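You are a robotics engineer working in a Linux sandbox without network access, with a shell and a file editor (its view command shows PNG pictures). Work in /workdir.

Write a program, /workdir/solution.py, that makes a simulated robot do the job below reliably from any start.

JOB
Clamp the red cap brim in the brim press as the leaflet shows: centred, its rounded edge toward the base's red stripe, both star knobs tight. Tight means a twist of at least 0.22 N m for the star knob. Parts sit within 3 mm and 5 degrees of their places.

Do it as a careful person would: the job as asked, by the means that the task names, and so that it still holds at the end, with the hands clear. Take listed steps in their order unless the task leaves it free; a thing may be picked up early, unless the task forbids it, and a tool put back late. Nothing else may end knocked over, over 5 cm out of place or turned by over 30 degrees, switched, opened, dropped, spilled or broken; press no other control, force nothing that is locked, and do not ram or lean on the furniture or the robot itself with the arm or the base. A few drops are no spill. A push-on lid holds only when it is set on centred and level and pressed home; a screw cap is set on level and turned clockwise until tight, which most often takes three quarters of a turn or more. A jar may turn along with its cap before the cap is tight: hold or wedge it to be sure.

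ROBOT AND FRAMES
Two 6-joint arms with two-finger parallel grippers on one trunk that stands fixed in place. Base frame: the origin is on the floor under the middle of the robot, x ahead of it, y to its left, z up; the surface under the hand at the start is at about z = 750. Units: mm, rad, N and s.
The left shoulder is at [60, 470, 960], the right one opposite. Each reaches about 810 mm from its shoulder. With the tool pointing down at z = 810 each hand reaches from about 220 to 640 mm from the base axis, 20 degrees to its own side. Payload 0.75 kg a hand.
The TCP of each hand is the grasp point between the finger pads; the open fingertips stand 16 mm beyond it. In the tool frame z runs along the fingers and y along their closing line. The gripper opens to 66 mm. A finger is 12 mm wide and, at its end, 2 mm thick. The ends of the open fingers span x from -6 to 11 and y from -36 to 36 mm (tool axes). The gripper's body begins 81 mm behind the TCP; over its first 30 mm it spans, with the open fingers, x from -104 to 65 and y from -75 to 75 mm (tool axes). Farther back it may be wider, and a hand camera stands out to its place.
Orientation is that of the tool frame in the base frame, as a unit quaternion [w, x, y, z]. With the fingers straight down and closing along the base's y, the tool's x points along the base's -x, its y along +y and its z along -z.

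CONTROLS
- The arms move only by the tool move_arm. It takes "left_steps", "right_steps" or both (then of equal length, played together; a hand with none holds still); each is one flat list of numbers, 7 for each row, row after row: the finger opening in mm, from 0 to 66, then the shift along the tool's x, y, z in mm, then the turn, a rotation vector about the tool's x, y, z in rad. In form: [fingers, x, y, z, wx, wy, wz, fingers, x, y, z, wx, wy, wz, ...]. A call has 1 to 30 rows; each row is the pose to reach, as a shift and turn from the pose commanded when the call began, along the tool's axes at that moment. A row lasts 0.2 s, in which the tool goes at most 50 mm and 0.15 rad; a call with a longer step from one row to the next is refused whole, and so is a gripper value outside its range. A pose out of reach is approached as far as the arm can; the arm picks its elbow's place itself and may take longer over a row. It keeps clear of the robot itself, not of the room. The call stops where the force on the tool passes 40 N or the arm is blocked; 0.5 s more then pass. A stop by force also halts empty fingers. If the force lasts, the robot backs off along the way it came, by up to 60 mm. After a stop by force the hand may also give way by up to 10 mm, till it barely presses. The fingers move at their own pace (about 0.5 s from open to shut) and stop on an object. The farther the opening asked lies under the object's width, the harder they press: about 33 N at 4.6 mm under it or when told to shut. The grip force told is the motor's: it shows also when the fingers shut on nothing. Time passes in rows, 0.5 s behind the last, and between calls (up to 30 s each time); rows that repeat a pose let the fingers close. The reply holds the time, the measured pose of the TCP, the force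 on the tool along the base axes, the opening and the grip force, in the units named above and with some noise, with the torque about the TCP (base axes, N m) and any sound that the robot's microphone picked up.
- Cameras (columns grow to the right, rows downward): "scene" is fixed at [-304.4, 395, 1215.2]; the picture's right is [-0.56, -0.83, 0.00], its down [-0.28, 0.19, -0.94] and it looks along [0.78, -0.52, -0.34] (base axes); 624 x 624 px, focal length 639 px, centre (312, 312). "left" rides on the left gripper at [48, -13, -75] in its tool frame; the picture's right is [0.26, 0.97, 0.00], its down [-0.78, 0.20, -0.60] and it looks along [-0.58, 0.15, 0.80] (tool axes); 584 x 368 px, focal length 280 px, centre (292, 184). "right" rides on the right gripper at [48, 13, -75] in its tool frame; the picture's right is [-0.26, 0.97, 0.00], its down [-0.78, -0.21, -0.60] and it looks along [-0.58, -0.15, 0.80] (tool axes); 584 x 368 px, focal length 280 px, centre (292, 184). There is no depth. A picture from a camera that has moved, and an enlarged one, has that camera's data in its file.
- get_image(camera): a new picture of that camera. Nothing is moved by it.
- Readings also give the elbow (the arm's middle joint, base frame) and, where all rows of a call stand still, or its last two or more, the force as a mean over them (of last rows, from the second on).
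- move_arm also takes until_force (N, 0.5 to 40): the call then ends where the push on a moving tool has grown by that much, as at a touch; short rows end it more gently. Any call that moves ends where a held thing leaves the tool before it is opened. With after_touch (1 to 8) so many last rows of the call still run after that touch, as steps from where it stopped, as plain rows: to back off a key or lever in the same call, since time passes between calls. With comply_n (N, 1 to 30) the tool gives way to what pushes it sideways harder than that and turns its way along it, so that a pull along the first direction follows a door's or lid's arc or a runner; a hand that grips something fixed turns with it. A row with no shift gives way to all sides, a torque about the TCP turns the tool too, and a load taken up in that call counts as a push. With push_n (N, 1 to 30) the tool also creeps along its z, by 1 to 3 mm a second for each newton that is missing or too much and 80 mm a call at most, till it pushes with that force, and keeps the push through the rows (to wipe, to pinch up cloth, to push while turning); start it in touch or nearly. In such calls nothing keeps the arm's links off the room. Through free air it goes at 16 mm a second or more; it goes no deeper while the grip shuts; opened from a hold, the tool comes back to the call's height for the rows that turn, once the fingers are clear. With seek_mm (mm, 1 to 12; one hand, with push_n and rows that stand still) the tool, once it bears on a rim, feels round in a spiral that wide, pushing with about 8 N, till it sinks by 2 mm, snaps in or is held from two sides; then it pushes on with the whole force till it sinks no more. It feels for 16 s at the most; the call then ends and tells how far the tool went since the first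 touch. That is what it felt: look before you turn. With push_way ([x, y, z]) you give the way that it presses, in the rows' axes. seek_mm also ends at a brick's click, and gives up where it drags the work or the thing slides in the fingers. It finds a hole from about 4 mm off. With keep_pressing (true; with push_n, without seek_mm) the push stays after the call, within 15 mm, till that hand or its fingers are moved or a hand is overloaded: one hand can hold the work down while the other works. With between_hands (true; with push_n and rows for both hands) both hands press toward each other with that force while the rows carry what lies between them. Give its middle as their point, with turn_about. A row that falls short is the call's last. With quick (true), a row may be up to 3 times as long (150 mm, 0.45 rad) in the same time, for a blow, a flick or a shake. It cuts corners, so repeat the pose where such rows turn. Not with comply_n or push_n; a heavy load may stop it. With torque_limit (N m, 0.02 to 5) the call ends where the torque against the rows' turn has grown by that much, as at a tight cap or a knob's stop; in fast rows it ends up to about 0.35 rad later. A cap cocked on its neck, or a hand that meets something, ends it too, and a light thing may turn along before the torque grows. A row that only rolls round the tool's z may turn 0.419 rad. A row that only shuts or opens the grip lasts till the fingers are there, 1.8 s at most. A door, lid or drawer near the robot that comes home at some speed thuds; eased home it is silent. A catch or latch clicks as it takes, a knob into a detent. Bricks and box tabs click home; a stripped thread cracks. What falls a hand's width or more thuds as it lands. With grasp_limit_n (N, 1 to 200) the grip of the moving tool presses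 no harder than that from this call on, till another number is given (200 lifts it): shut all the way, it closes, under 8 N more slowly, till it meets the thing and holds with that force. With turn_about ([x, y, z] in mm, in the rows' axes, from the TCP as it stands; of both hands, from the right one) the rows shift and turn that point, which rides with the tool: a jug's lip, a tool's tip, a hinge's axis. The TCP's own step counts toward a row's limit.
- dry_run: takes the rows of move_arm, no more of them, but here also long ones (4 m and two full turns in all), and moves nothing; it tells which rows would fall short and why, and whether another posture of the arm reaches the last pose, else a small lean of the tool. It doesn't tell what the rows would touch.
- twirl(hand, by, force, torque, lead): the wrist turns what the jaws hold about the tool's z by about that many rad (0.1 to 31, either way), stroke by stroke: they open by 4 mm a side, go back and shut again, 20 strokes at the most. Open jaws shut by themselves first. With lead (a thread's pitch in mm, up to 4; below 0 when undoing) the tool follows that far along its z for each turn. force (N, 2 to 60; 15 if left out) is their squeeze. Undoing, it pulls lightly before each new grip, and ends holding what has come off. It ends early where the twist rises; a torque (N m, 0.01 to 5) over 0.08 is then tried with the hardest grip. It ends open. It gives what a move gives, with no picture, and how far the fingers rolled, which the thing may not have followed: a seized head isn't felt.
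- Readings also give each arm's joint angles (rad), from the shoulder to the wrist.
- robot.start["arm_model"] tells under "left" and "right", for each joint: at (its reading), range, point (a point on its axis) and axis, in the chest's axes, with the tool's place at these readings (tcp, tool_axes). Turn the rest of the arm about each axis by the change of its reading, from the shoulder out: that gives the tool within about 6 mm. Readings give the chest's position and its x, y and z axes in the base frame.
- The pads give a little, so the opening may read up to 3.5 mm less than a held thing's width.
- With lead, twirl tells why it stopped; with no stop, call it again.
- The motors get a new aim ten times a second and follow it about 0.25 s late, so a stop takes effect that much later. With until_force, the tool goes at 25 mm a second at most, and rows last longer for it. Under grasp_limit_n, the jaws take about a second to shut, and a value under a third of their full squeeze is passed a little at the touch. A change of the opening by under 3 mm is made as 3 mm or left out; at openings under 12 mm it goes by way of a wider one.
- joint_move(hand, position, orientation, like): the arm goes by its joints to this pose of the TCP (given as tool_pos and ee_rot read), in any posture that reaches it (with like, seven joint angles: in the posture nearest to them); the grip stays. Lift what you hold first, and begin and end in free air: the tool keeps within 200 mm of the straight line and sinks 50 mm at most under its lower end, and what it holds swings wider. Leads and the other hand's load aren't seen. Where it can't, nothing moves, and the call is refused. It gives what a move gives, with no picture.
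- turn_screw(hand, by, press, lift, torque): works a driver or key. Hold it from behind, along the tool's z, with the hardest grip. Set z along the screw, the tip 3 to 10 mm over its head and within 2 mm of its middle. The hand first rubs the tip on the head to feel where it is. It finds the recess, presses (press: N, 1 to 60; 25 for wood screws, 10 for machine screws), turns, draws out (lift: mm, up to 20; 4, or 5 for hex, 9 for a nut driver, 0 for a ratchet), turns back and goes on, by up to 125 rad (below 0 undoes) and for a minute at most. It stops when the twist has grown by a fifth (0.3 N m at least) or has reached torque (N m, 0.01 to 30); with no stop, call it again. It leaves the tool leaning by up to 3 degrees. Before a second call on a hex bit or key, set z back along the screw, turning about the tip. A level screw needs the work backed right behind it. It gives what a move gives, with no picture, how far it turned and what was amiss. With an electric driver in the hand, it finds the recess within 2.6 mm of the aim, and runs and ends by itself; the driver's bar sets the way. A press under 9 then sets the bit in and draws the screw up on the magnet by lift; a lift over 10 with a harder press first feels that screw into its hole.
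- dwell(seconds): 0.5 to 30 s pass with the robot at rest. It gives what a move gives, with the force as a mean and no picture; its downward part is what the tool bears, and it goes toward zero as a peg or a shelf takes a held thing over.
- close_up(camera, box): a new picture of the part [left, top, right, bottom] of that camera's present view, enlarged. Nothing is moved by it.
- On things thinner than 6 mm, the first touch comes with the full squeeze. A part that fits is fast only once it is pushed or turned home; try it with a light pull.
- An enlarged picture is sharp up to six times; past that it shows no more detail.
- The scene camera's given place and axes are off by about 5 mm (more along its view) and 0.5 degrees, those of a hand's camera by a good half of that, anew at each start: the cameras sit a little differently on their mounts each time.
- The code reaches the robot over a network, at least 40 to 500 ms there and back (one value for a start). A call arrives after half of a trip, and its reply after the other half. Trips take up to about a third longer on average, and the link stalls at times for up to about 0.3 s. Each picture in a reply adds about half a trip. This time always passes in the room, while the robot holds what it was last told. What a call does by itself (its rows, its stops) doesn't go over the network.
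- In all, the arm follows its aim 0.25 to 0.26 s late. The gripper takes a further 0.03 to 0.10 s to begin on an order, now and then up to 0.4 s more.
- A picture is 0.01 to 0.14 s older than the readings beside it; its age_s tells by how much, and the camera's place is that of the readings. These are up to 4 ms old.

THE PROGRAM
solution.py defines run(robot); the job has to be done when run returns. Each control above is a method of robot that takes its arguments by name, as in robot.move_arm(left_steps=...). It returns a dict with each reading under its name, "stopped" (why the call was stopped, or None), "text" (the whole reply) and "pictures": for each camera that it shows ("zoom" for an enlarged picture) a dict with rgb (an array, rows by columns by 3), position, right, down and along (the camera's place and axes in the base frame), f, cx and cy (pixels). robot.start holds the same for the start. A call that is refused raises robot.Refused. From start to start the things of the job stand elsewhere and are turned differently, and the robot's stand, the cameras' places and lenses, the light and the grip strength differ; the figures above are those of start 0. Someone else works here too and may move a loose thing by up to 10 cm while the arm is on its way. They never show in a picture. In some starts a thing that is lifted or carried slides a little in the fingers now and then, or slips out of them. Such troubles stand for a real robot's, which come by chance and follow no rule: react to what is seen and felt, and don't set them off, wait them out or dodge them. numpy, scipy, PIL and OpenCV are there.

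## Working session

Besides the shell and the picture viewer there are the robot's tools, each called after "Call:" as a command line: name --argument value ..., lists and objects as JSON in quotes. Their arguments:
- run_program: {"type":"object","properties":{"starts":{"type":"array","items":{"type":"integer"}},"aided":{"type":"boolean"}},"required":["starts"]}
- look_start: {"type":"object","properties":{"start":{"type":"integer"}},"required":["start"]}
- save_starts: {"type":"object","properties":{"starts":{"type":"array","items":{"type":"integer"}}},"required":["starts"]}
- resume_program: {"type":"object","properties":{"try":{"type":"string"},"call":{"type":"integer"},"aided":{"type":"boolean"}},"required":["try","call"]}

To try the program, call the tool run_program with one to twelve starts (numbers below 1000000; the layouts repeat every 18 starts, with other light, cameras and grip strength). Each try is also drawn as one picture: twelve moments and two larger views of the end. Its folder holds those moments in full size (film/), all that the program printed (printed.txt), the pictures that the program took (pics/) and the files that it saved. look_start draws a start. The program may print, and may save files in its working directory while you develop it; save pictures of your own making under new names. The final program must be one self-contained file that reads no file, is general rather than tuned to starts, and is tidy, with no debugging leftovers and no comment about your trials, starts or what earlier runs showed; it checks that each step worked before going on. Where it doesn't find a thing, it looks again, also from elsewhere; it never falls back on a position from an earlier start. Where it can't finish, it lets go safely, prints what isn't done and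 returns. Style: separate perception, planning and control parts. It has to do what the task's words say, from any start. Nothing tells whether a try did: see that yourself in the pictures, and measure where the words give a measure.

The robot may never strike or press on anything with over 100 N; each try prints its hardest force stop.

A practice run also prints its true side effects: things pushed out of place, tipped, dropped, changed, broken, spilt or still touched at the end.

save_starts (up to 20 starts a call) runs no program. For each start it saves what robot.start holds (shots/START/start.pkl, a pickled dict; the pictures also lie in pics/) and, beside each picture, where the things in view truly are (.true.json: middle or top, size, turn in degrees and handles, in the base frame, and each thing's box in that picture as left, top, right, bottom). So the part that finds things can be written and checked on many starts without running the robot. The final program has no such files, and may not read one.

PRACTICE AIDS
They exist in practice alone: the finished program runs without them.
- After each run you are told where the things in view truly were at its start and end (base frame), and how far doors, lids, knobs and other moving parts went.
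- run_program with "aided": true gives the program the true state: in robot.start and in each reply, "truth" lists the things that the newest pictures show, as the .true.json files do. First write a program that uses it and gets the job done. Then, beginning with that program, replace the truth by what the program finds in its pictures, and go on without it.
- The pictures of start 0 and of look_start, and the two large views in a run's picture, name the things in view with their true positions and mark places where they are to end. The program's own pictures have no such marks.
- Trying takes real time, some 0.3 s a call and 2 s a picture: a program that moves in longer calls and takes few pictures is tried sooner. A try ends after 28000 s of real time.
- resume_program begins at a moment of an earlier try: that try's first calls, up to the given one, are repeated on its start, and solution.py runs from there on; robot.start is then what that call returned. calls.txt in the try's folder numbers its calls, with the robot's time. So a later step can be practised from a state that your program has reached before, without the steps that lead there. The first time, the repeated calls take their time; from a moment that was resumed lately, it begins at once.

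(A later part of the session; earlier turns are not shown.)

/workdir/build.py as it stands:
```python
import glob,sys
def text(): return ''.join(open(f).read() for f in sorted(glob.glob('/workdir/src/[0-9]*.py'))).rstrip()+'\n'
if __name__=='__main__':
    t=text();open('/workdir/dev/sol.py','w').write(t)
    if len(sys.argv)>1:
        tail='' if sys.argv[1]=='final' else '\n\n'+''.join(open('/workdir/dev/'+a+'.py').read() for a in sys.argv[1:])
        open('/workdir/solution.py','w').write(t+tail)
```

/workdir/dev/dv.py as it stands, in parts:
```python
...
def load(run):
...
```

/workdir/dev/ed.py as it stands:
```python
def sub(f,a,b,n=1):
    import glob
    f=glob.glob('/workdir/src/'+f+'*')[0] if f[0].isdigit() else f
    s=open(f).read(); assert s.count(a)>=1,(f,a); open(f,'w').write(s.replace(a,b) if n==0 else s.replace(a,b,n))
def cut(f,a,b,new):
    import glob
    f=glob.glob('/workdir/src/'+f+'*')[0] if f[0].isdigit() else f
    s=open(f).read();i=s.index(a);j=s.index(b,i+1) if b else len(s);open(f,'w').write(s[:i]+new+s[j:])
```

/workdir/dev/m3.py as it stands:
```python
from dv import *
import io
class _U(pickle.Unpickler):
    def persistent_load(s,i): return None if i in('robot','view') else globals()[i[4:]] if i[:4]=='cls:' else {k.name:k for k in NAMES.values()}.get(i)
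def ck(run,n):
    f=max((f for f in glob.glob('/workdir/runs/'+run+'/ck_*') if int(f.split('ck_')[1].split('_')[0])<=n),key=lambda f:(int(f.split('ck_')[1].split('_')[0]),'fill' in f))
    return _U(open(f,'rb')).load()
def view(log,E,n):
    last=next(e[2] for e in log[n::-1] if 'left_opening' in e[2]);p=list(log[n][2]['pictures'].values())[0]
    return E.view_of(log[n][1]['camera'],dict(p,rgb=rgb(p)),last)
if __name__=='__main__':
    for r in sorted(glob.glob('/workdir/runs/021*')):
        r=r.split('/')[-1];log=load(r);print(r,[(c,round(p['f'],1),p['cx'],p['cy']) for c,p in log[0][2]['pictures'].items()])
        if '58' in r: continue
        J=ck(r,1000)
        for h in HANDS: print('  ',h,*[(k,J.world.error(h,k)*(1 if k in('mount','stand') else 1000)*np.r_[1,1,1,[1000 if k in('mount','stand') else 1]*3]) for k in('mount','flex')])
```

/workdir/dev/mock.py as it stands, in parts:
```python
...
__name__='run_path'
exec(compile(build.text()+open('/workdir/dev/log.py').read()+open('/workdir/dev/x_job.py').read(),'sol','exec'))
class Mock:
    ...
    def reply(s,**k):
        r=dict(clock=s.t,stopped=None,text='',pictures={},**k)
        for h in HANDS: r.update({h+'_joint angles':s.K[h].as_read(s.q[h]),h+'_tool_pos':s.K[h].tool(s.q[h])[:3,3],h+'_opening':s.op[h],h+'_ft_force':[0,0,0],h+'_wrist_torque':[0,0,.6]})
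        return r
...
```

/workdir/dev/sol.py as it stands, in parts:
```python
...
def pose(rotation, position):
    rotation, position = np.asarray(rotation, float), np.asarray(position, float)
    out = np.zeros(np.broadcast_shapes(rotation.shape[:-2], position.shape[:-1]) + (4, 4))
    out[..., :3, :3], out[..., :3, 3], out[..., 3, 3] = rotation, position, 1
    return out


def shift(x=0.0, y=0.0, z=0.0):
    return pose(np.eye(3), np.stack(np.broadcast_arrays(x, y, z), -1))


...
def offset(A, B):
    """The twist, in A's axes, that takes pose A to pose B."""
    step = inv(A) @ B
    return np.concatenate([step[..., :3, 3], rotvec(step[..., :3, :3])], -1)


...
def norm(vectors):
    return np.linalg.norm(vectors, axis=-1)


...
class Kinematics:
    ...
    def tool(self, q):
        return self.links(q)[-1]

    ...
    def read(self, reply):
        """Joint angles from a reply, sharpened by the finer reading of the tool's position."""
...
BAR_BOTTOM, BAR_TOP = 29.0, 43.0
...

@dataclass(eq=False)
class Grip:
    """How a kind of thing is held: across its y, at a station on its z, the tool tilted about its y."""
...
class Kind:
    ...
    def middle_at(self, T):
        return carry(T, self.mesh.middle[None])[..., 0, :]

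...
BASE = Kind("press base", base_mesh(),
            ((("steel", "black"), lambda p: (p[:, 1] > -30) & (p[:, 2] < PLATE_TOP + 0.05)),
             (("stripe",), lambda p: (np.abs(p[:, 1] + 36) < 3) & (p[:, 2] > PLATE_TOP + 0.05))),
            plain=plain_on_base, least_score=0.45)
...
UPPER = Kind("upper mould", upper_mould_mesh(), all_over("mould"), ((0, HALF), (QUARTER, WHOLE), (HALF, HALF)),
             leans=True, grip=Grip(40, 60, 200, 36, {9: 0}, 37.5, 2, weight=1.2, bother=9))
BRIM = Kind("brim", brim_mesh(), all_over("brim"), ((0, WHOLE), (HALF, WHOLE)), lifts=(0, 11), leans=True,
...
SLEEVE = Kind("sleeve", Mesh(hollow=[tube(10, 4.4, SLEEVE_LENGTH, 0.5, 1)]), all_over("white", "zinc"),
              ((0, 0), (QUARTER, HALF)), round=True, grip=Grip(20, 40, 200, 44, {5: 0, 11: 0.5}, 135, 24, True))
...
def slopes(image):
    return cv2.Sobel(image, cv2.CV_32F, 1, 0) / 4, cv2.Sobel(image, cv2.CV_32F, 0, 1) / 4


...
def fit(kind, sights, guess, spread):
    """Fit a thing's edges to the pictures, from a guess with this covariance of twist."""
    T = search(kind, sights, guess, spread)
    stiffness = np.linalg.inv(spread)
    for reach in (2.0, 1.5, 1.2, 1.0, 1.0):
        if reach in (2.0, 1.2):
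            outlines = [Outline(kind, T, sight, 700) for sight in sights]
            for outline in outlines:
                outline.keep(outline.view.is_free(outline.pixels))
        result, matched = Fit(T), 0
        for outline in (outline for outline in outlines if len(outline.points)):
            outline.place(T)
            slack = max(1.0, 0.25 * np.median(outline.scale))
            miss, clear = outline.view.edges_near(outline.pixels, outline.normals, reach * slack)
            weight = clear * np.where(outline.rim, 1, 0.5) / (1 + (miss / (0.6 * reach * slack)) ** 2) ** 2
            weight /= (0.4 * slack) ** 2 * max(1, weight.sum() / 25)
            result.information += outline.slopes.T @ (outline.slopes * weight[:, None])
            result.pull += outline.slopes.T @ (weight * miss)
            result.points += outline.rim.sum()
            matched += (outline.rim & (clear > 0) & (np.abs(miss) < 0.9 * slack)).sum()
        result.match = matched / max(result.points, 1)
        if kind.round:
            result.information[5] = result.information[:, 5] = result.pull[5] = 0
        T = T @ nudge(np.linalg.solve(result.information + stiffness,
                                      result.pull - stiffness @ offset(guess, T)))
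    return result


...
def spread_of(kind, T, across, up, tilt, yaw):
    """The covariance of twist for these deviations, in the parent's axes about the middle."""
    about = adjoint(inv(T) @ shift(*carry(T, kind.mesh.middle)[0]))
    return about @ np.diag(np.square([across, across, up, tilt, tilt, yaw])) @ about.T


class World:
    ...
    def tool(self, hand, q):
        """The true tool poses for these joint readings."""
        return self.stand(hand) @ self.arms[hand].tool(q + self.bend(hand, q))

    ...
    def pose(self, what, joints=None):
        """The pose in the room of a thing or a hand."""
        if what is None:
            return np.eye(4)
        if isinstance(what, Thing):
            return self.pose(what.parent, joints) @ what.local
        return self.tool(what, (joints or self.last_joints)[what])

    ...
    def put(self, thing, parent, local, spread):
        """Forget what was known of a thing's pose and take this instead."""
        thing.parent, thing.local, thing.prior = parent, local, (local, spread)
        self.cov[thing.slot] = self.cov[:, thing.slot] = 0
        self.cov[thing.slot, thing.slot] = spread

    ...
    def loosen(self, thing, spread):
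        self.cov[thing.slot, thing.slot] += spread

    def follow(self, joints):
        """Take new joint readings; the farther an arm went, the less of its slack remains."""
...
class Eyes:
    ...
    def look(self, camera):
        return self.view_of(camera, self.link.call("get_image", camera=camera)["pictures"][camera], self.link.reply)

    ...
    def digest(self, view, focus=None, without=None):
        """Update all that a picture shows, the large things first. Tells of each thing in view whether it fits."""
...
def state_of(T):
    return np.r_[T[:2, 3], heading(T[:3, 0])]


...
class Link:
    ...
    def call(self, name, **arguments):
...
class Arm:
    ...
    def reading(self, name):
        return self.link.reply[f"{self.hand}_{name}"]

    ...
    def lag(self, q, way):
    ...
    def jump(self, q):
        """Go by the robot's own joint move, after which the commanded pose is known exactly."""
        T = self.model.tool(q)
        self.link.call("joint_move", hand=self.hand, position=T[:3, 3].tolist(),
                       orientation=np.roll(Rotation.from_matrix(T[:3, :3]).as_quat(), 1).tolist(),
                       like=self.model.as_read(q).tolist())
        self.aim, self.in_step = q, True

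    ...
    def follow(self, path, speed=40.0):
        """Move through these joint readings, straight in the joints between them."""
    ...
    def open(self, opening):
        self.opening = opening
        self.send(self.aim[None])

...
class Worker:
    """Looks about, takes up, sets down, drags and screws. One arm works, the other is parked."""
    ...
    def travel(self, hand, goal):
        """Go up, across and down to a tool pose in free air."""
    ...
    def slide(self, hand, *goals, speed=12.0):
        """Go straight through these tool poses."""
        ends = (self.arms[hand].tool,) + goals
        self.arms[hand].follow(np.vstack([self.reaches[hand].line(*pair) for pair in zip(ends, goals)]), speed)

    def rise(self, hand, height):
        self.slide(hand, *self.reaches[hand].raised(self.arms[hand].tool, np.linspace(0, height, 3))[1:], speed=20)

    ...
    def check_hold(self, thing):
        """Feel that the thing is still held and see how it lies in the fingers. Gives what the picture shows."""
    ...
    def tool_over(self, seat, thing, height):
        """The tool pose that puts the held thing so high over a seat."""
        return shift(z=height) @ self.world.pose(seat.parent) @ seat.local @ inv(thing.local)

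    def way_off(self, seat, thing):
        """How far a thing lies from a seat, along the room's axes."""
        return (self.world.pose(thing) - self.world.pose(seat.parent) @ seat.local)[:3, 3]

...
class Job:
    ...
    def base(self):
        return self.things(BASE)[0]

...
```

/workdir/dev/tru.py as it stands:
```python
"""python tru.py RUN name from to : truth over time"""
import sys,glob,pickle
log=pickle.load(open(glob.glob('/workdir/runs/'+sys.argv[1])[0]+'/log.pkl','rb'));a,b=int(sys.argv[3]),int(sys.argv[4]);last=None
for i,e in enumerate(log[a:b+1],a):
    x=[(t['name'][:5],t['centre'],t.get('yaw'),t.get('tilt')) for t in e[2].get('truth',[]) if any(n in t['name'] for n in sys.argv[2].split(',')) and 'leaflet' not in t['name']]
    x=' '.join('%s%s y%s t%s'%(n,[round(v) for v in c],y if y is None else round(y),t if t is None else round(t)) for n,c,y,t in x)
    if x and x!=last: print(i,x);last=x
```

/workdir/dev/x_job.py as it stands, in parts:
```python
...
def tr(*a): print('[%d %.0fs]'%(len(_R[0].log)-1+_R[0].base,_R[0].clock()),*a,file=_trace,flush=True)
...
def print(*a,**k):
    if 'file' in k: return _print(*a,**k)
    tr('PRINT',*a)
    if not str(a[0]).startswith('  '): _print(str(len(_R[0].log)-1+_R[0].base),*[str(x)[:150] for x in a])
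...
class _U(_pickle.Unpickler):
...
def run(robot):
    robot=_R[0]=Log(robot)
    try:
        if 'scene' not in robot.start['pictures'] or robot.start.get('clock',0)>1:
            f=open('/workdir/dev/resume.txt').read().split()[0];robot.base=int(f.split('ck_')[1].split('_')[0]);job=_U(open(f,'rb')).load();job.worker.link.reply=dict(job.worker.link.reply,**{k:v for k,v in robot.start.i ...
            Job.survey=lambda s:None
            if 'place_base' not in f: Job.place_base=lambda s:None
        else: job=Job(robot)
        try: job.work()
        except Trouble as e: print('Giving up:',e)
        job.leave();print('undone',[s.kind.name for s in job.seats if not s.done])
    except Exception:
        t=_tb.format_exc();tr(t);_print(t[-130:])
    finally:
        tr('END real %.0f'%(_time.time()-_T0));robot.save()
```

```bash
cd /workdir; cut -c1-135 runs/021_start60/trace.txt | awk -F'[][ ]' '($2>122 && $2<152) || ($2>205 && $2<226)' | grep -v "miss washer \[.*[0-9][0-9]\.[0-9] " | sed 's/leaf[0-9]* //; s/B[0-9]* //g'; python dev/tru.py 021_start60 sleeve 124 131;python dev/tru.py 021_start60 washer 206 226
```

```text
[123 271s] see right 123 pres57 pres72 slee88
[123 271s] SET_DOWN sleeve sleeve
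[124 275s]   at right [ 454.3 -106.3  908.4] miss [-1.6  0.1 -8.3] tilt 1 F [7.6, 6.9, 1.0] op 18.3
[125 275s] see right 125 pres69 lowe76 brim89 slee90 slee99
[126 278s]   at right [ 456.2 -105.4  890.4] miss [0.5 1.  8.2] tilt 1 F [3.7, 3.8, 13.2] op 18.3
[127 278s] see right 127 pres62 lowe40 lowe80 brim67 slee98
[128 280s]   at right [ 455.3 -106.6  913.7] miss [-0.9 -1.1 -2.4] tilt 0 F [-1.3, 1.1, -4.1] op 18.3
[129 280s] see right 129 pres71 lowe73 brim89 slee96 slee99
[130 283s]   at right [ 456.6 -105.6  890.3] miss [1.2 1.5 8.1] tilt 4 F [2.5, 3.7, 13.2] op 18.3
[131 283s] see right 131 pres71 lowe69 brim99 slee97
[132 285s]   at right [ 456.6 -107.   913.3] miss [ 0.2 -1.4 -2.7] tilt 3 F [-0.4, 0.7, -5.1] op 18.3
[133 285s] see right 133 pres67 lowe84 brim91 slee80 slee98
[134 288s]   at right [ 456.1 -106.8  890.2] miss [0.9 1.4 7.8] tilt 8 F [1.6, 4.1, 13.2] op 18.3
[135 288s] see right 135 pres68 lowe71 brim96 slee85 slee98
[136 291s]   at right [ 455.5 -108.2  912.7] miss [-0.5 -1.3 -3.4] tilt 8 F [0.7, -0.8, -4.6] op 18.3
[137 291s] see right 137 pres67 lowe79 brim94 slee64 slee97
[138 294s]   at right [ 456.7 -106.8  891. ] miss [1.6 1.8 8.8] tilt 12 F [1.3, 2.3, 12.4] op 18.3
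[139 294s] see right 139 pres68 lowe78 brim97 slee68 slee88
[140 296s]   at right [ 456.8 -107.2  914.2] miss [ 0.2 -0.3 -1.8] tilt 11 F [-1.0, -0.8, -5.0] op 18.3
[141 296s] see right 141 pres71 lowe82 brim95 slee72 slee78
[142 299s]   at right [ 455.3 -108.8  889.7] miss [0.3 0.4 7.7] tilt 14 F [0.2, -1.1, 11.4] op 18.3
[143 299s] see right 143 pres72 lowe78 brim97 slee55 slee90
[144 301s]   at right [ 454.  -110.8  914.4] miss [-1.3 -1.8 -1.6] tilt 14 F [-0.9, -0.3, -3.5] op 18.3
[144 301s] PRINT Trouble: the sleeve catches on its way down.
[145 302s]   at right [ 452.8 -112.   937.8] miss [-1.2 -1.3 -2.2] tilt 14 F [-0.6, -0.1, -4.9] op 18.3
[145 302s] SET_DOWN sleeve sleeve
[146 305s]   at right [ 454.3 -108.5  917. ] miss [-0.2  0.7  1. ] tilt 16 F [1.8, 0.8, 2.2] op 18.3
[147 305s] see right 147 pres56 pres47 slee97
[148 308s]   at right [ 455.5 -108.2  889.3] miss [0.7 1.2 7.4] tilt 15 F [-1.5, -0.7, 9.5] op 18.3
[149 308s] see right 149 pres60 lowe95 slee98
[150 310s]   at right [ 455.2 -109.1  913.4] miss [-0.4 -0.9 -2.6] tilt 15 F [-0.2, -0.5, -4.0] op 18.3
[151 310s] see right 151 pres53 pres44 slee99
[151 310s] PRINT Trouble: the press base is not where it should be.
[206 411s] see right 204 pres62 uppe84 lowe75 brim91 star94 wash93 wash74
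[206 411s] see right 206 pres68 uppe98 brim82 star83
[206 411s] PRINT    miss brim [-0.   1.3  0.1] [0.7 0.3 0.2]
[206 411s] FILL washer
[206 411s] TAKE right washer 
[207 416s]   at right [ 410.4 -214.   872.2] miss [0.1 1.  0.5] tilt 1 F [7.3, 5.6, -1.8] op 41.9
[208 416s] see right 208 pres88 uppe86 lowe100 brim83 slee100 wash92 wash82
[209 419s]   at right [ 410.4 -213.6  823.1] miss [1.  0.9 0.9] tilt 1 F [0.9, 0.5, 2.6] op 41.9
[210 419s] see right 210 pres44 pres57 lowe85 brim76 slee100 wash83 wash60
[211 422s]   at right [ 408.8 -213.7  781.8] miss [-0.1  0.6 -0. ] tilt 1 F [0.5, 1.6, 3.5] op 41.9
[213 425s]   at right [ 407.7 -213.3  829.8] miss [-1.5  0.  -1.7] tilt 1 F [-0.5, -0.5, -4.7] op 22.6
[214 425s] see right 214 pres52 pres52 lowe87 brim71 slee100 wash77 wash67
[214 425s] SET_DOWN washer washer
[215 430s]   at right [277.4  33.3 883.2] miss [-1.5  1.6  0.8] tilt 2 F [0.9, 2.0, 1.5] op 22.6
[216 430s] see right 216 pres83 uppe86 brim85 wash84
[217 432s]   at right [279.3  33.1 852.9] miss [-0.2  1.1  5.4] tilt 2 F [-0.1, 1.8, 8.9] op 22.0
[218 432s] see right 218 pres84 uppe80 brim86 wash25
[218 432s] LET_GO washer washer
[220 436s]   at right [280.1  31.6 892.6] miss [-0.  -1.  -0.8] tilt 2 F [-1.0, -1.1, -4.7] op 40.0
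[221 436s] see right 221 pres78 uppe83 brim95 wash26 wash29
[222 439s]   at right [310.4 -48.9 921.1] miss [0.5 0.1 1.4] tilt 28 F [6.8, 7.3, -0.9] op 66.0
[224 442s]   at right [ 239.  -107.5  921.2] miss [-0.9  1.7  1.2] tilt 0 F [4.9, 7.8, -0.8] op 66.0
[225 442s] see right 223 pres84 uppe97 brim98 star100 wash34 wash33
[225 442s] see right 225 pres48 pres69 uppe88 lowe68 brim100 slee95 slee95 star90 star100 wash30 wash40
[225 442s] PRINT Trouble: the washer is not where it should be.
[225 442s] REFIND washer 
124 stop [452, -109, 886] y78 t1 stop [276, 27, 791] y170 t0
126 stop [454, -109, 868] y80 t3 stop [276, 27, 791] y170 t0
128 stop [453, -110, 891] y81 t3 stop [276, 27, 791] y170 t0
129 stop [453, -110, 892] y81 t3 stop [276, 27, 791] y170 t0
130 stop [454, -108, 868] y81 t3 stop [276, 27, 791] y170 t0
131 stop [454, -108, 868] y81 t4 stop [276, 27, 791] y170 t0
206 washe[404, -216, 769] y-83 t0 washe[411, -270, 769] y-83 t0
212 washe[404, -214, 770] y-82 t1 washe[411, -270, 769] y-83 t0
213 washe[402, -215, 818] y-82 t1 washe[411, -270, 769] y-83 t0
215 washe[274, 28, 871] y-15 t1 washe[411, -270, 769] y-83 t0
216 washe[274, 29, 871] y-15 t1 washe[411, -270, 769] y-83 t0
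217 washe[276, 27, 841] y-8 t34 washe[411, -270, 769] y-83 t0
218 washe[276, 27, 841] y-7 t34 washe[411, -270, 769] y-83 t0
219 washe[276, 27, 841] y-7 t35 washe[411, -270, 769] y-83 t0
```

```bash
cd /workdir; ls runs/021_start60/ck* runs/021_start59/ck*  runs/021_start56/ck* | sed 's/.*start//' | tr '\n' ' '; cat > /tmp/e.py <<'E'
import sys; sys.path.insert(0,'/workdir/dev')
from ed import *
sub('25','''leans=True, grip=Grip(40, 60''','''plain=lambda p: (np.abs(p[:, 0]) > 77) | (np.abs(p[:, 2] - BAR_BOTTOM) > 0.6),
             leans=True, grip=Grip(40, 60''')
sub('/workdir/dev/x_job.py',"f=open('/workdir/dev/resume.txt').read().split()[0];","f=min(open('/workdir/dev/resume.txt').read().split(),key=lambda f:abs(_U(open(f,'rb')).load().worker.link.reply['clock']-robot.start['clock']));")
E
python /tmp/e.py; cat > dev/x_ins.py <<'E'
class _Done(Exception): pass
def _tru(w,thing):
    name={SLEEVE:'stop sleeve'}.get(thing.kind,thing.kind.name);c=thing.kind.middle_at(w.world.pose(thing))
    t=min([t for t in w.link.reply.get('truth',[]) if t['name']==name],key=lambda t:norm(t['centre']-c),default=None)
    return t and (np.round(t['centre']).astype(int).tolist(),round(t['tilt']))
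def _exp(s,thing,seat):
    hand,world=thing.parent,s.world;arm=s.arms[hand]
    s.travel(hand,s.tool_over(seat,thing,seat.entry+25))
    for dx,dy in [(0,0),(2.5,0),(0,2.5),(-2.5,0),(0,-2.5),(3,3),(-3,3),(-3,-3),(3,-3)]:
        s.check_hold(thing)
        s.slide(hand,*(shift(dx,dy,0)@s.tool_over(seat,thing,h) for h in (seat.entry+14,seat.entry+4)),speed=8)
        before=s.way_off(seat,thing).round(1);tb=_tru(s,thing);c=s.link.reply['clock']
        r=s.link.call('move_arm',**{hand+'_steps':[0.,0,0,0,0,0,0]*2},grasp_limit_n=200,push_n=5,seek_mm=5,push_way=(-arm.tool[2,:3]).tolist())
        tr('EXP',(dx,dy),'before',before,tb,'after',s.way_off(seat,thing).round(1),_tru(s,thing),'%.0fs'%(r['clock']-c),r['stopped'],arm.reading('ft_force'))
        tr('TXT',r['text'][:400].replace('\n',' | '))
        arm.aim,arm.in_step=arm.q+arm.lag(arm.q,0),False
        s.rise(hand,seat.entry+35-s.way_off(seat,thing)[2]);arm.jump(arm.aim)
        s.slide(hand,s.tool_over(seat,thing,seat.entry+25))
    raise _Done
Worker.set_down=_exp
E
python build.py log x_job x_ins; ls $PWD/runs/021_start60/ck_115_* $PWD/runs/021_start60/ck_206_* $PWD/runs/021_start59/ck_241_* > dev/resume.txt; cat dev/resume.txt
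```

```text
56/ck_114_fillbrim.pkl 56/ck_134_fillsleeve.pkl 56/ck_151_fillsleeve.pkl 56/ck_209_fillupper.pkl 56/ck_234_fillwasher.pkl 56/ck_249_fillwasher.pkl 56/ck_264_fillstar.pkl 56/ck_40_place_base.pkl 56/ck_435_fillstar.pkl 56/ck_99_filllower.pkl 59/ck_105_fillbrim.pkl 59/ck_124_fillsleeve.pkl 59/ck_170_fillsleeve.pkl 59/ck_241_fillupper.pkl 59/ck_40_place_base.pkl 59/ck_89_filllower.pkl 60/ck_115_fillsleeve.pkl 60/ck_186_fillupper.pkl 60/ck_206_fillwasher.pkl 60/ck_40_place_base.pkl 60/ck_55_filllower.pkl 60/ck_79_fillbrim.pkl 60/ck_99_fillsleeve.pkl /workdir/runs/021_start59/ck_241_fillupper.pkl
/workdir/runs/021_start60/ck_115_fillsleeve.pkl
/workdir/runs/021_start60/ck_206_fillwasher.pkl
```

Call:
resume_program --try "021_start60" --call 115 --aided true

```text
start 60: the program ran to its end; ended at 440 s after 63 calls; force stops 0; side effects: stop sleeve0 is still touched; picture: runs/022_start60/film.png
truly, at the start (base frame, mm): press base middle [373.0, -7.0, 796.0], turned 158.0 degrees; lower mould middle [279.0, 306.0, 781.0], turned -88.0 degrees; cap brim middle [454.0, 201.0, 788.0], turned -86.0 degrees; upper mould middle [439.0, -332.0, 780.0], turned 7.0 degrees; stop sleeve middle [564.0, -227.0, 785.0], turned 70.0 degrees; washer middle [404.0, -216.0, 769.0], turned -83.0 degrees; stop sleeve middle [484.0, -219.0, 785.0], turned 97.0 degrees; washer middle [411.0, -270.0, 769.0], turned -83.0 degrees; star knob middle [304.0, -189.0, 765.0], turned -113.0 degrees; star knob middle [300.0, -286.0, 771.0], turned -140.0 degrees; brim board middle [395.0, 196.0, 777.0], turned -86.0 degrees; clamp board middle [431.0, -273.0, 761.0], turned -83.0 degrees; brim press leaflet middle [721.0, -120.0, 883.0], turned -93.0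 degrees
truly, at the end (base frame, mm): press base middle [362.0, -46.0, 796.0], turned 140.0 degrees; lower mould middle [362.0, -46.0, 789.0], turned 140.0 degrees; cap brim middle [358.0, -51.0, 798.0], turned 140.0 degrees; upper mould middle [439.0, -332.0, 780.0], turned 7.0 degrees; stop sleeve middle [449.0, -115.0, 898.0], turned 81.0 degrees; washer middle [404.0, -216.0, 769.0], turned -83.0 degrees; stop sleeve middle [277.0, 26.0, 791.0], turned 167.0 degrees; washer middle [411.0, -270.0, 769.0], turned -83.0 degrees; star knob middle [304.0, -189.0, 765.0], turned -113.0 degrees; star knob middle [300.0, -286.0, 771.0], turned -140.0 degrees; clamp board middle [431.0, -273.0, 761.0], turned -83.0 degrees; brim press leaflet middle [721.0, -120.0, 883.0], turned -93.0 degrees; brim board middle [394.0, 196.0, 777.0], turned -86.0 degrees; box lid middle [563.0, 458.0, 850.0], turned -88.0 degrees; baseball cap middle [594.0, 454.0, 824.0], its own corners [[465.0, 534.0, 788.0], [465.0, 391.0, 777.0], [673.0, 380.0, 810.0], [670.0, 516.0, 832.0]], 71% lying open; baseball cap middle [572.0, 464.0, 799.0], its own corners [[423.0, 530.0, 765.0], [433.0, 380.0, 763.0], [643.0, 388.0, 765.0], [700.0, 557.0, 812.0]], 68% lying open
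et_down(thing, place)
    ~~~~~~~~~~~~~~~^^^^^^^^^^^^^^
  File "solution.py", line 2551, in _exp
    raise _Done
<run_path>._Done
```

```bash
cd /workdir; grep -E "EXP|TXT|Error" runs/022*/trace.txt | cut -c1-330 | awk '/TXT/{n++; if(n>2) $0=substr($0,1,150)} {print}'
```

```text
[127 285s] EXP (0, 0) before [-0.2 -1.2 82.2] ([453, -110, 871], 0) after [-0.8 -1.8  2.7] ([452, -111, 792], 1) 9s None [1.4, 1.5, 2.7]
[127 285s] TXT clock: 285.4 | left_tool_pos: [298.0, 438.8, 1107.2] | left_ee_rot: [-0.005, -0.003, 1.0, -0.01] | left_ft_force: [0.3, -0.1, -0.4] | left_mean force: [0.8, 0.02, 0.26] | left_wrist_torque: [-0.01, 0.0, -0.03] | left_opening: 66.0 | left_finger_force: 0.0 | left_joint angles: [0.112, -0.375, 0.0, 1.792, 0.023, 1.7
[133 302s] EXP (2.5, 0) before [ 2.5  0.6 83.1] ([454, -111, 873], 0) after [-0.1 -1.7 50.6] ([451, -113, 841], 3) 9s stopped in row 2 (right hand): it sank and bears again, or is held from two sides; the commanded pose is now the measured one [3.6, 4.7, 1.7]
[133 302s] TXT clock: 302.1 | left_tool_pos: [297.9, 438.9, 1107.3] | left_ee_rot: [-0.005, -0.003, 1.0, -0.01] | left_ft_force: [0.6, 0.2, 0.0] | left_mean force: [0.5, 0.02, 0.01] | left_wrist_torque: [-0.01, 0.0, -0.01] | left_opening: 66.0 | left_finger_force: 0.0 | left_joint angles: [0.112, -0.375, 0.0, 1.792, 0.023, 1.733
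[139 321s] EXP (0, 2.5) before [ 0.4  2.5 84.2] ([452, -109, 874], 0) after [-0.4 -3.  46. ] ([451, -114, 836], 3) 12s stopped in row 2 (right hand): it sank and bears again, or is held from two sides; the commanded pose is now the measured one [2.5, 3.3, 1.4]
[139 321s] TXT clock: 320.6 | left_tool_pos: [297.9, 438.9, 1107.4] | left_ee_rot: [-0.005, -0.003, 1.0, -0.01] | left_ft_force: [0.1, -0.5, 0.7] | le
[145 337s] EXP (-2.5, 0) before [-2.3  0.4 84.5] ([449, -112, 874], 0) after [-1.1 -4.8 63. ] ([450, -116, 853], 6) 10s stopped in row 2 (right hand): it sank and bears again, or is held from two sides; the commanded pose is now the measured one [4.2, 3.3, 2.1]
[145 337s] TXT clock: 337.3 | left_tool_pos: [298.0, 439.2, 1107.4] | left_ee_rot: [-0.005, -0.003, 1.0, -0.01] | left_ft_force: [0.6, 0.0, -0.6] | le
[151 357s] EXP (0, -2.5) before [-0.1 -2.7 83.6] ([451, -115, 873], 0) after [-0.6 -3.2  5.8] ([451, -114, 795], 1) 13s None [4.1, 2.8, 3.3]
[151 357s] TXT clock: 356.6 | left_tool_pos: [298.0, 439.2, 1107.4] | left_ee_rot: [-0.005, -0.004, 1.0, -0.01] | left_ft_force: [-0.4, -0.2, -0.8] | 
[157 374s] EXP (3, 3) before [ 3.6  3.1 82.8] ([452, -113, 872], 0) after [ 0.6 -0.8 41.6] ([448, -117, 831], 2) 10s stopped in row 2 (right hand): it sank and bears again, or is held from two sides; the commanded pose is now the measured one [5.5, 5.2, 2.3]
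[157 374s] TXT clock: 374.3 | left_tool_pos: [298.0, 439.2, 1107.5] | left_ee_rot: [-0.005, -0.004, 1.0, -0.01] | left_ft_force: [0.0, -1.1, -0.2] | l
[163 399s] EXP (-3, 3) before [-3.6  4.8 83.5] ([445, -111, 873], 0) after [-3.4 11.2 78.6] ([444, -108, 869], 14) 17s None [-3.2, 0.3, 8.8]
[163 399s] TXT clock: 398.7 | left_tool_pos: [298.0, 439.2, 1107.5] | left_ee_rot: [-0.004, -0.004, 1.0, -0.01] | left_ft_force: [-0.1, 0.7, -0.2] | l
[169 412s] EXP (-3, -3) before [-2.4 -2.8 83. ] ([446, -117, 873], 7) after [ 0.1 -1.8 62. ] ([449, -116, 852], 6) 6s stopped in row 2 (right hand): it sank and bears again, or is held from two sides; the commanded pose is now the measured one [3.4, 2.5, 1.4]
[169 412s] TXT clock: 411.9 | left_tool_pos: [297.9, 439.2, 1107.5] | left_ee_rot: [-0.004, -0.004, 1.0, -0.01] | left_ft_force: [-0.3, 0.0, 1.0] | le
[175 435s] EXP (3, -3) before [ 2.3 -3.5 81.3] ([450, -119, 870], 1) after [ 0.2 -1.9 28.6] ([448, -117, 817], 2) 16s None [-1.0, -2.7, 4.8]
[175 435s] TXT clock: 435.3 | left_tool_pos: [297.9, 439.2, 1107.5] | left_ee_rot: [-0.004, -0.004, 1.0, -0.01] | left_ft_force: [0.3, 0.3, 0.2] | lef
```

```bash
cd /workdir; python - <<'E'
import pickle,numpy as np
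log=pickle.load(open('runs/022_start60/log.pkl','rb'))
for i,e in enumerate(log):
    if 'seek_mm' in e[1]: print(i,[l for l in e[2]['text'].split('\n') if not l.startswith(('left_','right_','clock','chest'))][:3], [k for k in e[2] if not k.startswith(('left_','right_'))] if i<14 else '')
# does a call that only opens the fingers disturb the arm?
for r in ('55','56','57'):
    log=pickle.load(open('runs/021_start%s/log.pkl'%r,'rb'));d=[];last=None
    for e in log:
        if e[0]=='move_arm':
            h='left' if 'left_steps' in e[1] else 'right';s=np.reshape(e[1][h+'_steps'],(-1,7))
            if abs(s[:,1:]).max()<1e-6 and s[0,0]>20 and last[h+'_opening']<40: d.append(np.subtract(e[2][h+'_tool_pos'],last[h+'_tool_pos']).round(1).tolist())
        if 'left_opening' in e[2]: last=e[2]
    print(d[:12])
E
tail -1 runs/022*/trace.txt
```

```text
12 ["right joints allow a turn about the tool's z of: [3.84, -2.269]", 'the right tool went since the first touch: [-1.0, -1.1, -75.6]'] ['stopped', 'text', 'clock', "right joints allow a turn about the tool's z of", 'the right tool went since the first touch', 'chest position', 'chest axes', 'truth', 'pictures']
18 ["right joints allow a turn about the tool's z of: [3.84, -2.269]", 'the right tool went since the first touch: [-2.6, -2.2, -29.1]', 'stopped in row 2 (right hand): it sank and bears again, or is held from two sides; the commanded pose is now the measured one'] 
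24 ["right joints allow a turn about the tool's z of: [3.84, -2.269]", 'the right tool went since the first touch: [-0.7, -5.6, -34.4]', 'stopped in row 2 (right hand): it sank and bears again, or is held from two sides; the commanded pose is now the measured one'] 
30 ["right joints allow a turn about the tool's z of: [3.665, -2.269]", 'the right tool went since the first touch: [1.0, -5.3, -17.1]', 'stopped in row 2 (right hand): it sank and bears again, or is held from two sides; the commanded pose is now the measured one'] 
36 ["right joints allow a turn about the tool's z of: [3.665, -2.269]"] 
42 ["right joints allow a turn about the tool's z of: [3.665, -2.269]", 'the right tool went since the first touch: [-2.7, -3.6, -38.8]', 'stopped in row 2 (right hand): it sank and bears again, or is held from two sides; the commanded pose is now the measured one'] 
48 ["right joints allow a turn about the tool's z of: [3.665, -2.269]", 'the right tool went since the first touch: [-0.2, 6.0, -2.0]'] 
54 ["right joints allow a turn about the tool's z of: [3.665, -2.269]", 'the right tool went since the first touch: [2.6, 0.9, -18.4]', 'stopped in row 2 (right hand): it sank and bears again, or is held from two sides; the commanded pose is now the measured one'] 
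60 ["right joints allow a turn about the tool's z of: [3.665, -2.269]", 'the right tool went since the first touch: [-2.3, 1.9, -52.5]'] 
[[0.0, 0.0, 0.0], [-0.9, -0.3, -0.1], [-0.4, -0.4, -1.5], [-0.5, 0.4, -2.0], [-1.1, 0.6, -1.6], [-0.2, -0.3, -1.7], [-0.8, -0.8, -1.9], [1.4, 1.9, -0.4], [-0.3, -0.2, 0.6], [0.6, -1.4, 0.0], [0.0, 0.0, 0.0], [0.0, 0.1, 0.1]]
[[-9.3, -11.1, -0.1], [0.1, 0.1, 0.0], [-0.3, 0.5, 0.0], [-0.1, -0.3, 0.0], [-0.3, -2.2, -4.7], [0.1, 0.1, -0.2], [-0.6, 1.3, -1.9], [-0.5, -0.5, -1.4], [-1.9, 1.9, -0.8], [-0.1, -0.2, 0.0], [-1.4, -2.7, -5.1], [0.2, -0.5, -0.1]]
[[-0.1, -0.1, 0.1], [0.1, 0.0, 0.0], [-0.4, 0.4, -1.0], [-0.9, 0.0, -2.1], [-0.6, -0.9, -0.9], [-0.3, 0.3, -1.5], [-1.1, 0.2, -2.0], [0.2, 0.4, -0.2], [0.3, 0.6, 2.1], [0.1, 0.4, 0.0], [0.0, 0.1, 0.0], [0.1, 0.3, 0.0]]
[178 440s] END real 870
```

```bash
cd /workdir; for r in 021_start55 021_start56 021_start57; do for n in $(grep "LET_GO washer" runs/$r/trace.txt | cut -d' ' -f1 | tr -d '['); do echo "== $r $n $(grep "^\[$((n-1)) " runs/$r/trace.txt | grep ' at ' | cut -d']' -f3-)"; python - $r $n <<'E'
import sys,pickle
log=pickle.load(open('runs/%s/log.pkl'%sys.argv[1],'rb'));n=int(sys.argv[2])
print(*[[(t['centre'],t['tilt']) for t in log[i][2]['truth'] if t['name']=='washer' and t['centre'][2]>800][-2:] for i in (n-3,n-1,n+2)])
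E
done; done;  cut -c1-135 runs/021_start56/trace.txt | awk -F'[][ ]' '($2>286 && $2<300)|| ($2>320 && $2<362)' | grep -v " see " ; python dev/tru.py 021_start56 knob 288 296
```

```text
== 021_start55 205  miss [ 0.3 -0.3  1.3] tilt 5 F [1.0, 1.5, 2.5] op 21.9
[([293.0, 0.0, 870.0], 0)] [([295.0, 1.0, 839.0], 2)] [([295.0, 1.0, 833.0], 0)]
== 021_start55 220  miss [1.3 0.3 0.8] tilt 2 F [0.8, 1.9, 3.0] op 22.1
[([295.0, 1.0, 833.0], 0), ([467.0, -138.0, 867.0], 3)] [([295.0, 1.0, 833.0], 0), ([472.0, -137.0, 838.0], 1)] [([295.0, 1.0, 833.0], 0), ([472.0, -137.0, 833.0], 0)]
== 021_start56 246  miss [0.1 0.1 3. ] tilt 30 F [1.0, 2.8, 1.7] op 22.4
[([436.0, 103.0, 867.0], 2)] [([436.0, 101.0, 838.0], 2)] [([436.0, 101.0, 833.0], 0)]
== 021_start56 261  miss [-0.7  0.5 -0.5] tilt 1 F [-0.1, 2.0, 5.0] op 22.8
[([436.0, 101.0, 833.0], 0), ([262.0, -41.0, 871.0], 1)] [([436.0, 101.0, 833.0], 0), ([263.0, -42.0, 837.0], 2)] [([436.0, 101.0, 833.0], 0), ([263.0, -42.0, 833.0], 0)]
== 021_start57 242  miss [0.7 0.7 0.6] tilt 1 F [-0.1, 1.8, 2.6] op 22.8
[([299.0, 32.0, 869.0], 1)] [([301.0, 34.0, 838.0], 3)] [([301.0, 33.0, 833.0], 0)]
== 021_start57 258  miss [ 1.3 -1.   2.6] tilt 12 F [2.8, -1.8, 2.5] op 22.4
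[([496.0, 148.0, 870.0], 1), ([301.0, 33.0, 833.0], 0)] [([494.0, 146.0, 841.0], 1), ([301.0, 33.0, 833.0], 0)] [([494.0, 145.0, 833.0], 0), ([301.0, 33.0, 833.0], 0)]
[287 674s] SET_DOWN star knob star knob
[288 678s]   at left [435.8 103.4 888.2] miss [-0.   2.6 -1.9] tilt 2 F [-2.0, 2.6, 1.8] op 34.6
[290 681s]   at left [435.7 102.8 866. ] miss [0.4 0.8 4.7] tilt 3 F [3.8, -1.4, 12.5] op 34.6
[294 690s]   at left [430.  104.1 871.6] miss [ -7.    2.4 -18.8] tilt 2 F [-4.1, 2.2, -17.3] op 34.6
[297 704s]   at left [426.  111.5 866.7] miss [-0.1  5.6  4.4] tilt 1 F [-0.5, 1.8, 15.4] op 34.6
[322 783s]   at left [407.3 122.4 873.5] miss [ -7.2   1.9 -19.5] tilt 2 F [-0.2, -0.9, -18.6] op 34.6
[322 783s] PRINT Trouble: the star knob catches on its way down.
[323 785s]   at left [392.4 120.3 901. ] miss [-14.9  -2.1 -39.2] tilt 7 F [2.8, -9.5, -27.4] op 34.6
[323 785s] SET_DOWN star knob star knob
[324 791s]   at left [413.5 126.  879.9] miss [  0.6   5.7 -13.3] tilt 2 F [0.2, 0.4, -2.4] op 34.6
[326 795s]   at left [414.9 124.2 873. ] miss [ 0.8 -0.4  5.6] tilt 2 F [0.4, 0.4, 11.7] op 34.6
[330 806s]   at left [413.  120.2 893.8] miss [ 0.3  1.  -2.2] tilt 3 F [0.0, -0.3, -4.6] op 34.6
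[333 820s]   at left [414.5 128.  871.9] miss [-0.   0.4  4. ] tilt 4 F [0.4, 0.2, 10.8] op 34.6
[337 829s]   at left [408.4 128.2 876.9] miss [ -7.    1.3 -19.1] tilt 4 F [0.0, -0.7, -18.4] op 34.6
[340 843s]   at left [403.9 134.7 872.4] miss [-1.   5.5  4.6] tilt 3 F [-2.4, 4.9, 16.1] op 34.6
[344 854s]   at left [401.  133.  878.5] miss [ -6.3   0.9 -18.1] tilt 4 F [0.2, 0.1, -17.4] op 34.6
[347 868s]   at left [398.1 138.8 873.4] miss [-2.8  3.9  4.7] tilt 2 F [-6.3, 5.0, 15.3] op 34.6
[351 876s]   at left [393.9 137.3 878.9] miss [ -7.2   0.8 -18.6] tilt 4 F [-1.9, -2.1, -19.5] op 34.6
[354 891s]   at left [392.1 142.  874.3] miss [-1.4  2.8  4.8] tilt 1 F [-2.1, 2.3, 15.2] op 34.6
[357 897s] LET_GO star knob star knob
[359 902s]   at left [393.5 142.  917.7] miss [-0.5  1.5 -0.7] tilt 2 F [0.7, -0.5, -4.7] op 50.5
[360 902s] PRINT    miss star knob [ 0.3 -0.1  7.7] [-1.4  1.2  3.4]
[360 902s] PRINT    miss star knob [ 0.3 -0.1  7.7] [-1.4  1.2  3.4]
[360 902s] TIGHTEN star knob
288 star [347, -101, 771] y31 t0 star [436, 102, 877] y-35 t1
290 star [347, -101, 771] y31 t0 star [435, 101, 855] y-35 t0
292 star [347, -101, 771] y31 t0 star [435, 101, 855] y-153 t0
294 star [347, -101, 771] y31 t0 star [428, 104, 861] y-153 t1
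296 star [347, -101, 771] y31 t0 star [427, 108, 855] y-90 t0
```

```bash
cd /workdir; python build.py; cat > dev/m6.py <<'E'
from m3 import *
r='021_start59';log=load(r)
for ns in ((141,),(141,143,145),(147,149),(166,168,170)):
    J=ck(r,170);W,E=J.world,J.eyes;seat=J.seats[2];t=seat.thing;W.put(t,J.base,seat.local,spread_of(SLEEVE,seat.local,1.5,1.5,.04,.03));W.loosen(J.base,spread_of(BASE,J.base.local,1,.01,1e-4,.01))
    for n in ns:
        if log[n][0]!='get_image': continue
        v=view(log,E,n);W.follow(v.joints);E.digest(v,t)
    print(ns,offset(seat.local,t.local)[:3],state_of(J.base.local))
E
cd dev; python m6.py; cat > /tmp/e.py <<'E'
import sys; sys.path.insert(0,'/workdir/dev')
from ed import *
sub('30','''            result.information += outline.slopes.T @ (outline.slopes * weight[:, None])
            result.pull += outline.slopes.T @ (weight * miss)
''','''            terms = np.c_[outline.slopes, miss, outline.rim]
            sums = terms.T @ (terms * weight[:, None])
            sums -= np.outer(sums[7], sums[7]) / (sums[7, 7] + HALO ** -2)
            result.information += sums[:6, :6]
            result.pull += sums[:6, 6]
''')
sub('30','''@dataclass
class Sight:''','''HALO = 0.25   # pixels by which a camera may make a whole outline seem wider or narrower


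@dataclass
class Sight:''')
E
python /tmp/e.py; cd ..; python build.py; cd dev; python m6.py
```

```text
(141,) [1.12 1.16 3.7 ] [354.68 -29.84   2.66]
(141, 143, 145) [1.38 1.39 4.13] [354.51 -29.74   2.66]
(147, 149) [-0.89  0.61  3.96] [354.28 -29.87   2.66]
(166, 168, 170) [-0.25 -0.57  0.97] [354.65 -29.7    2.66]
(141,) [1.08 0.58 2.15] [354.56 -29.83   2.66]
(141, 143, 145) [ 0.61 -0.58  0.13] [354.55 -29.78   2.66]
(147, 149) [ 0.75 -0.23 -0.1 ] [354.47 -30.11   2.66]
(166, 168, 170) [-0.35 -0.38  0.33] [354.79 -29.72   2.66]
```

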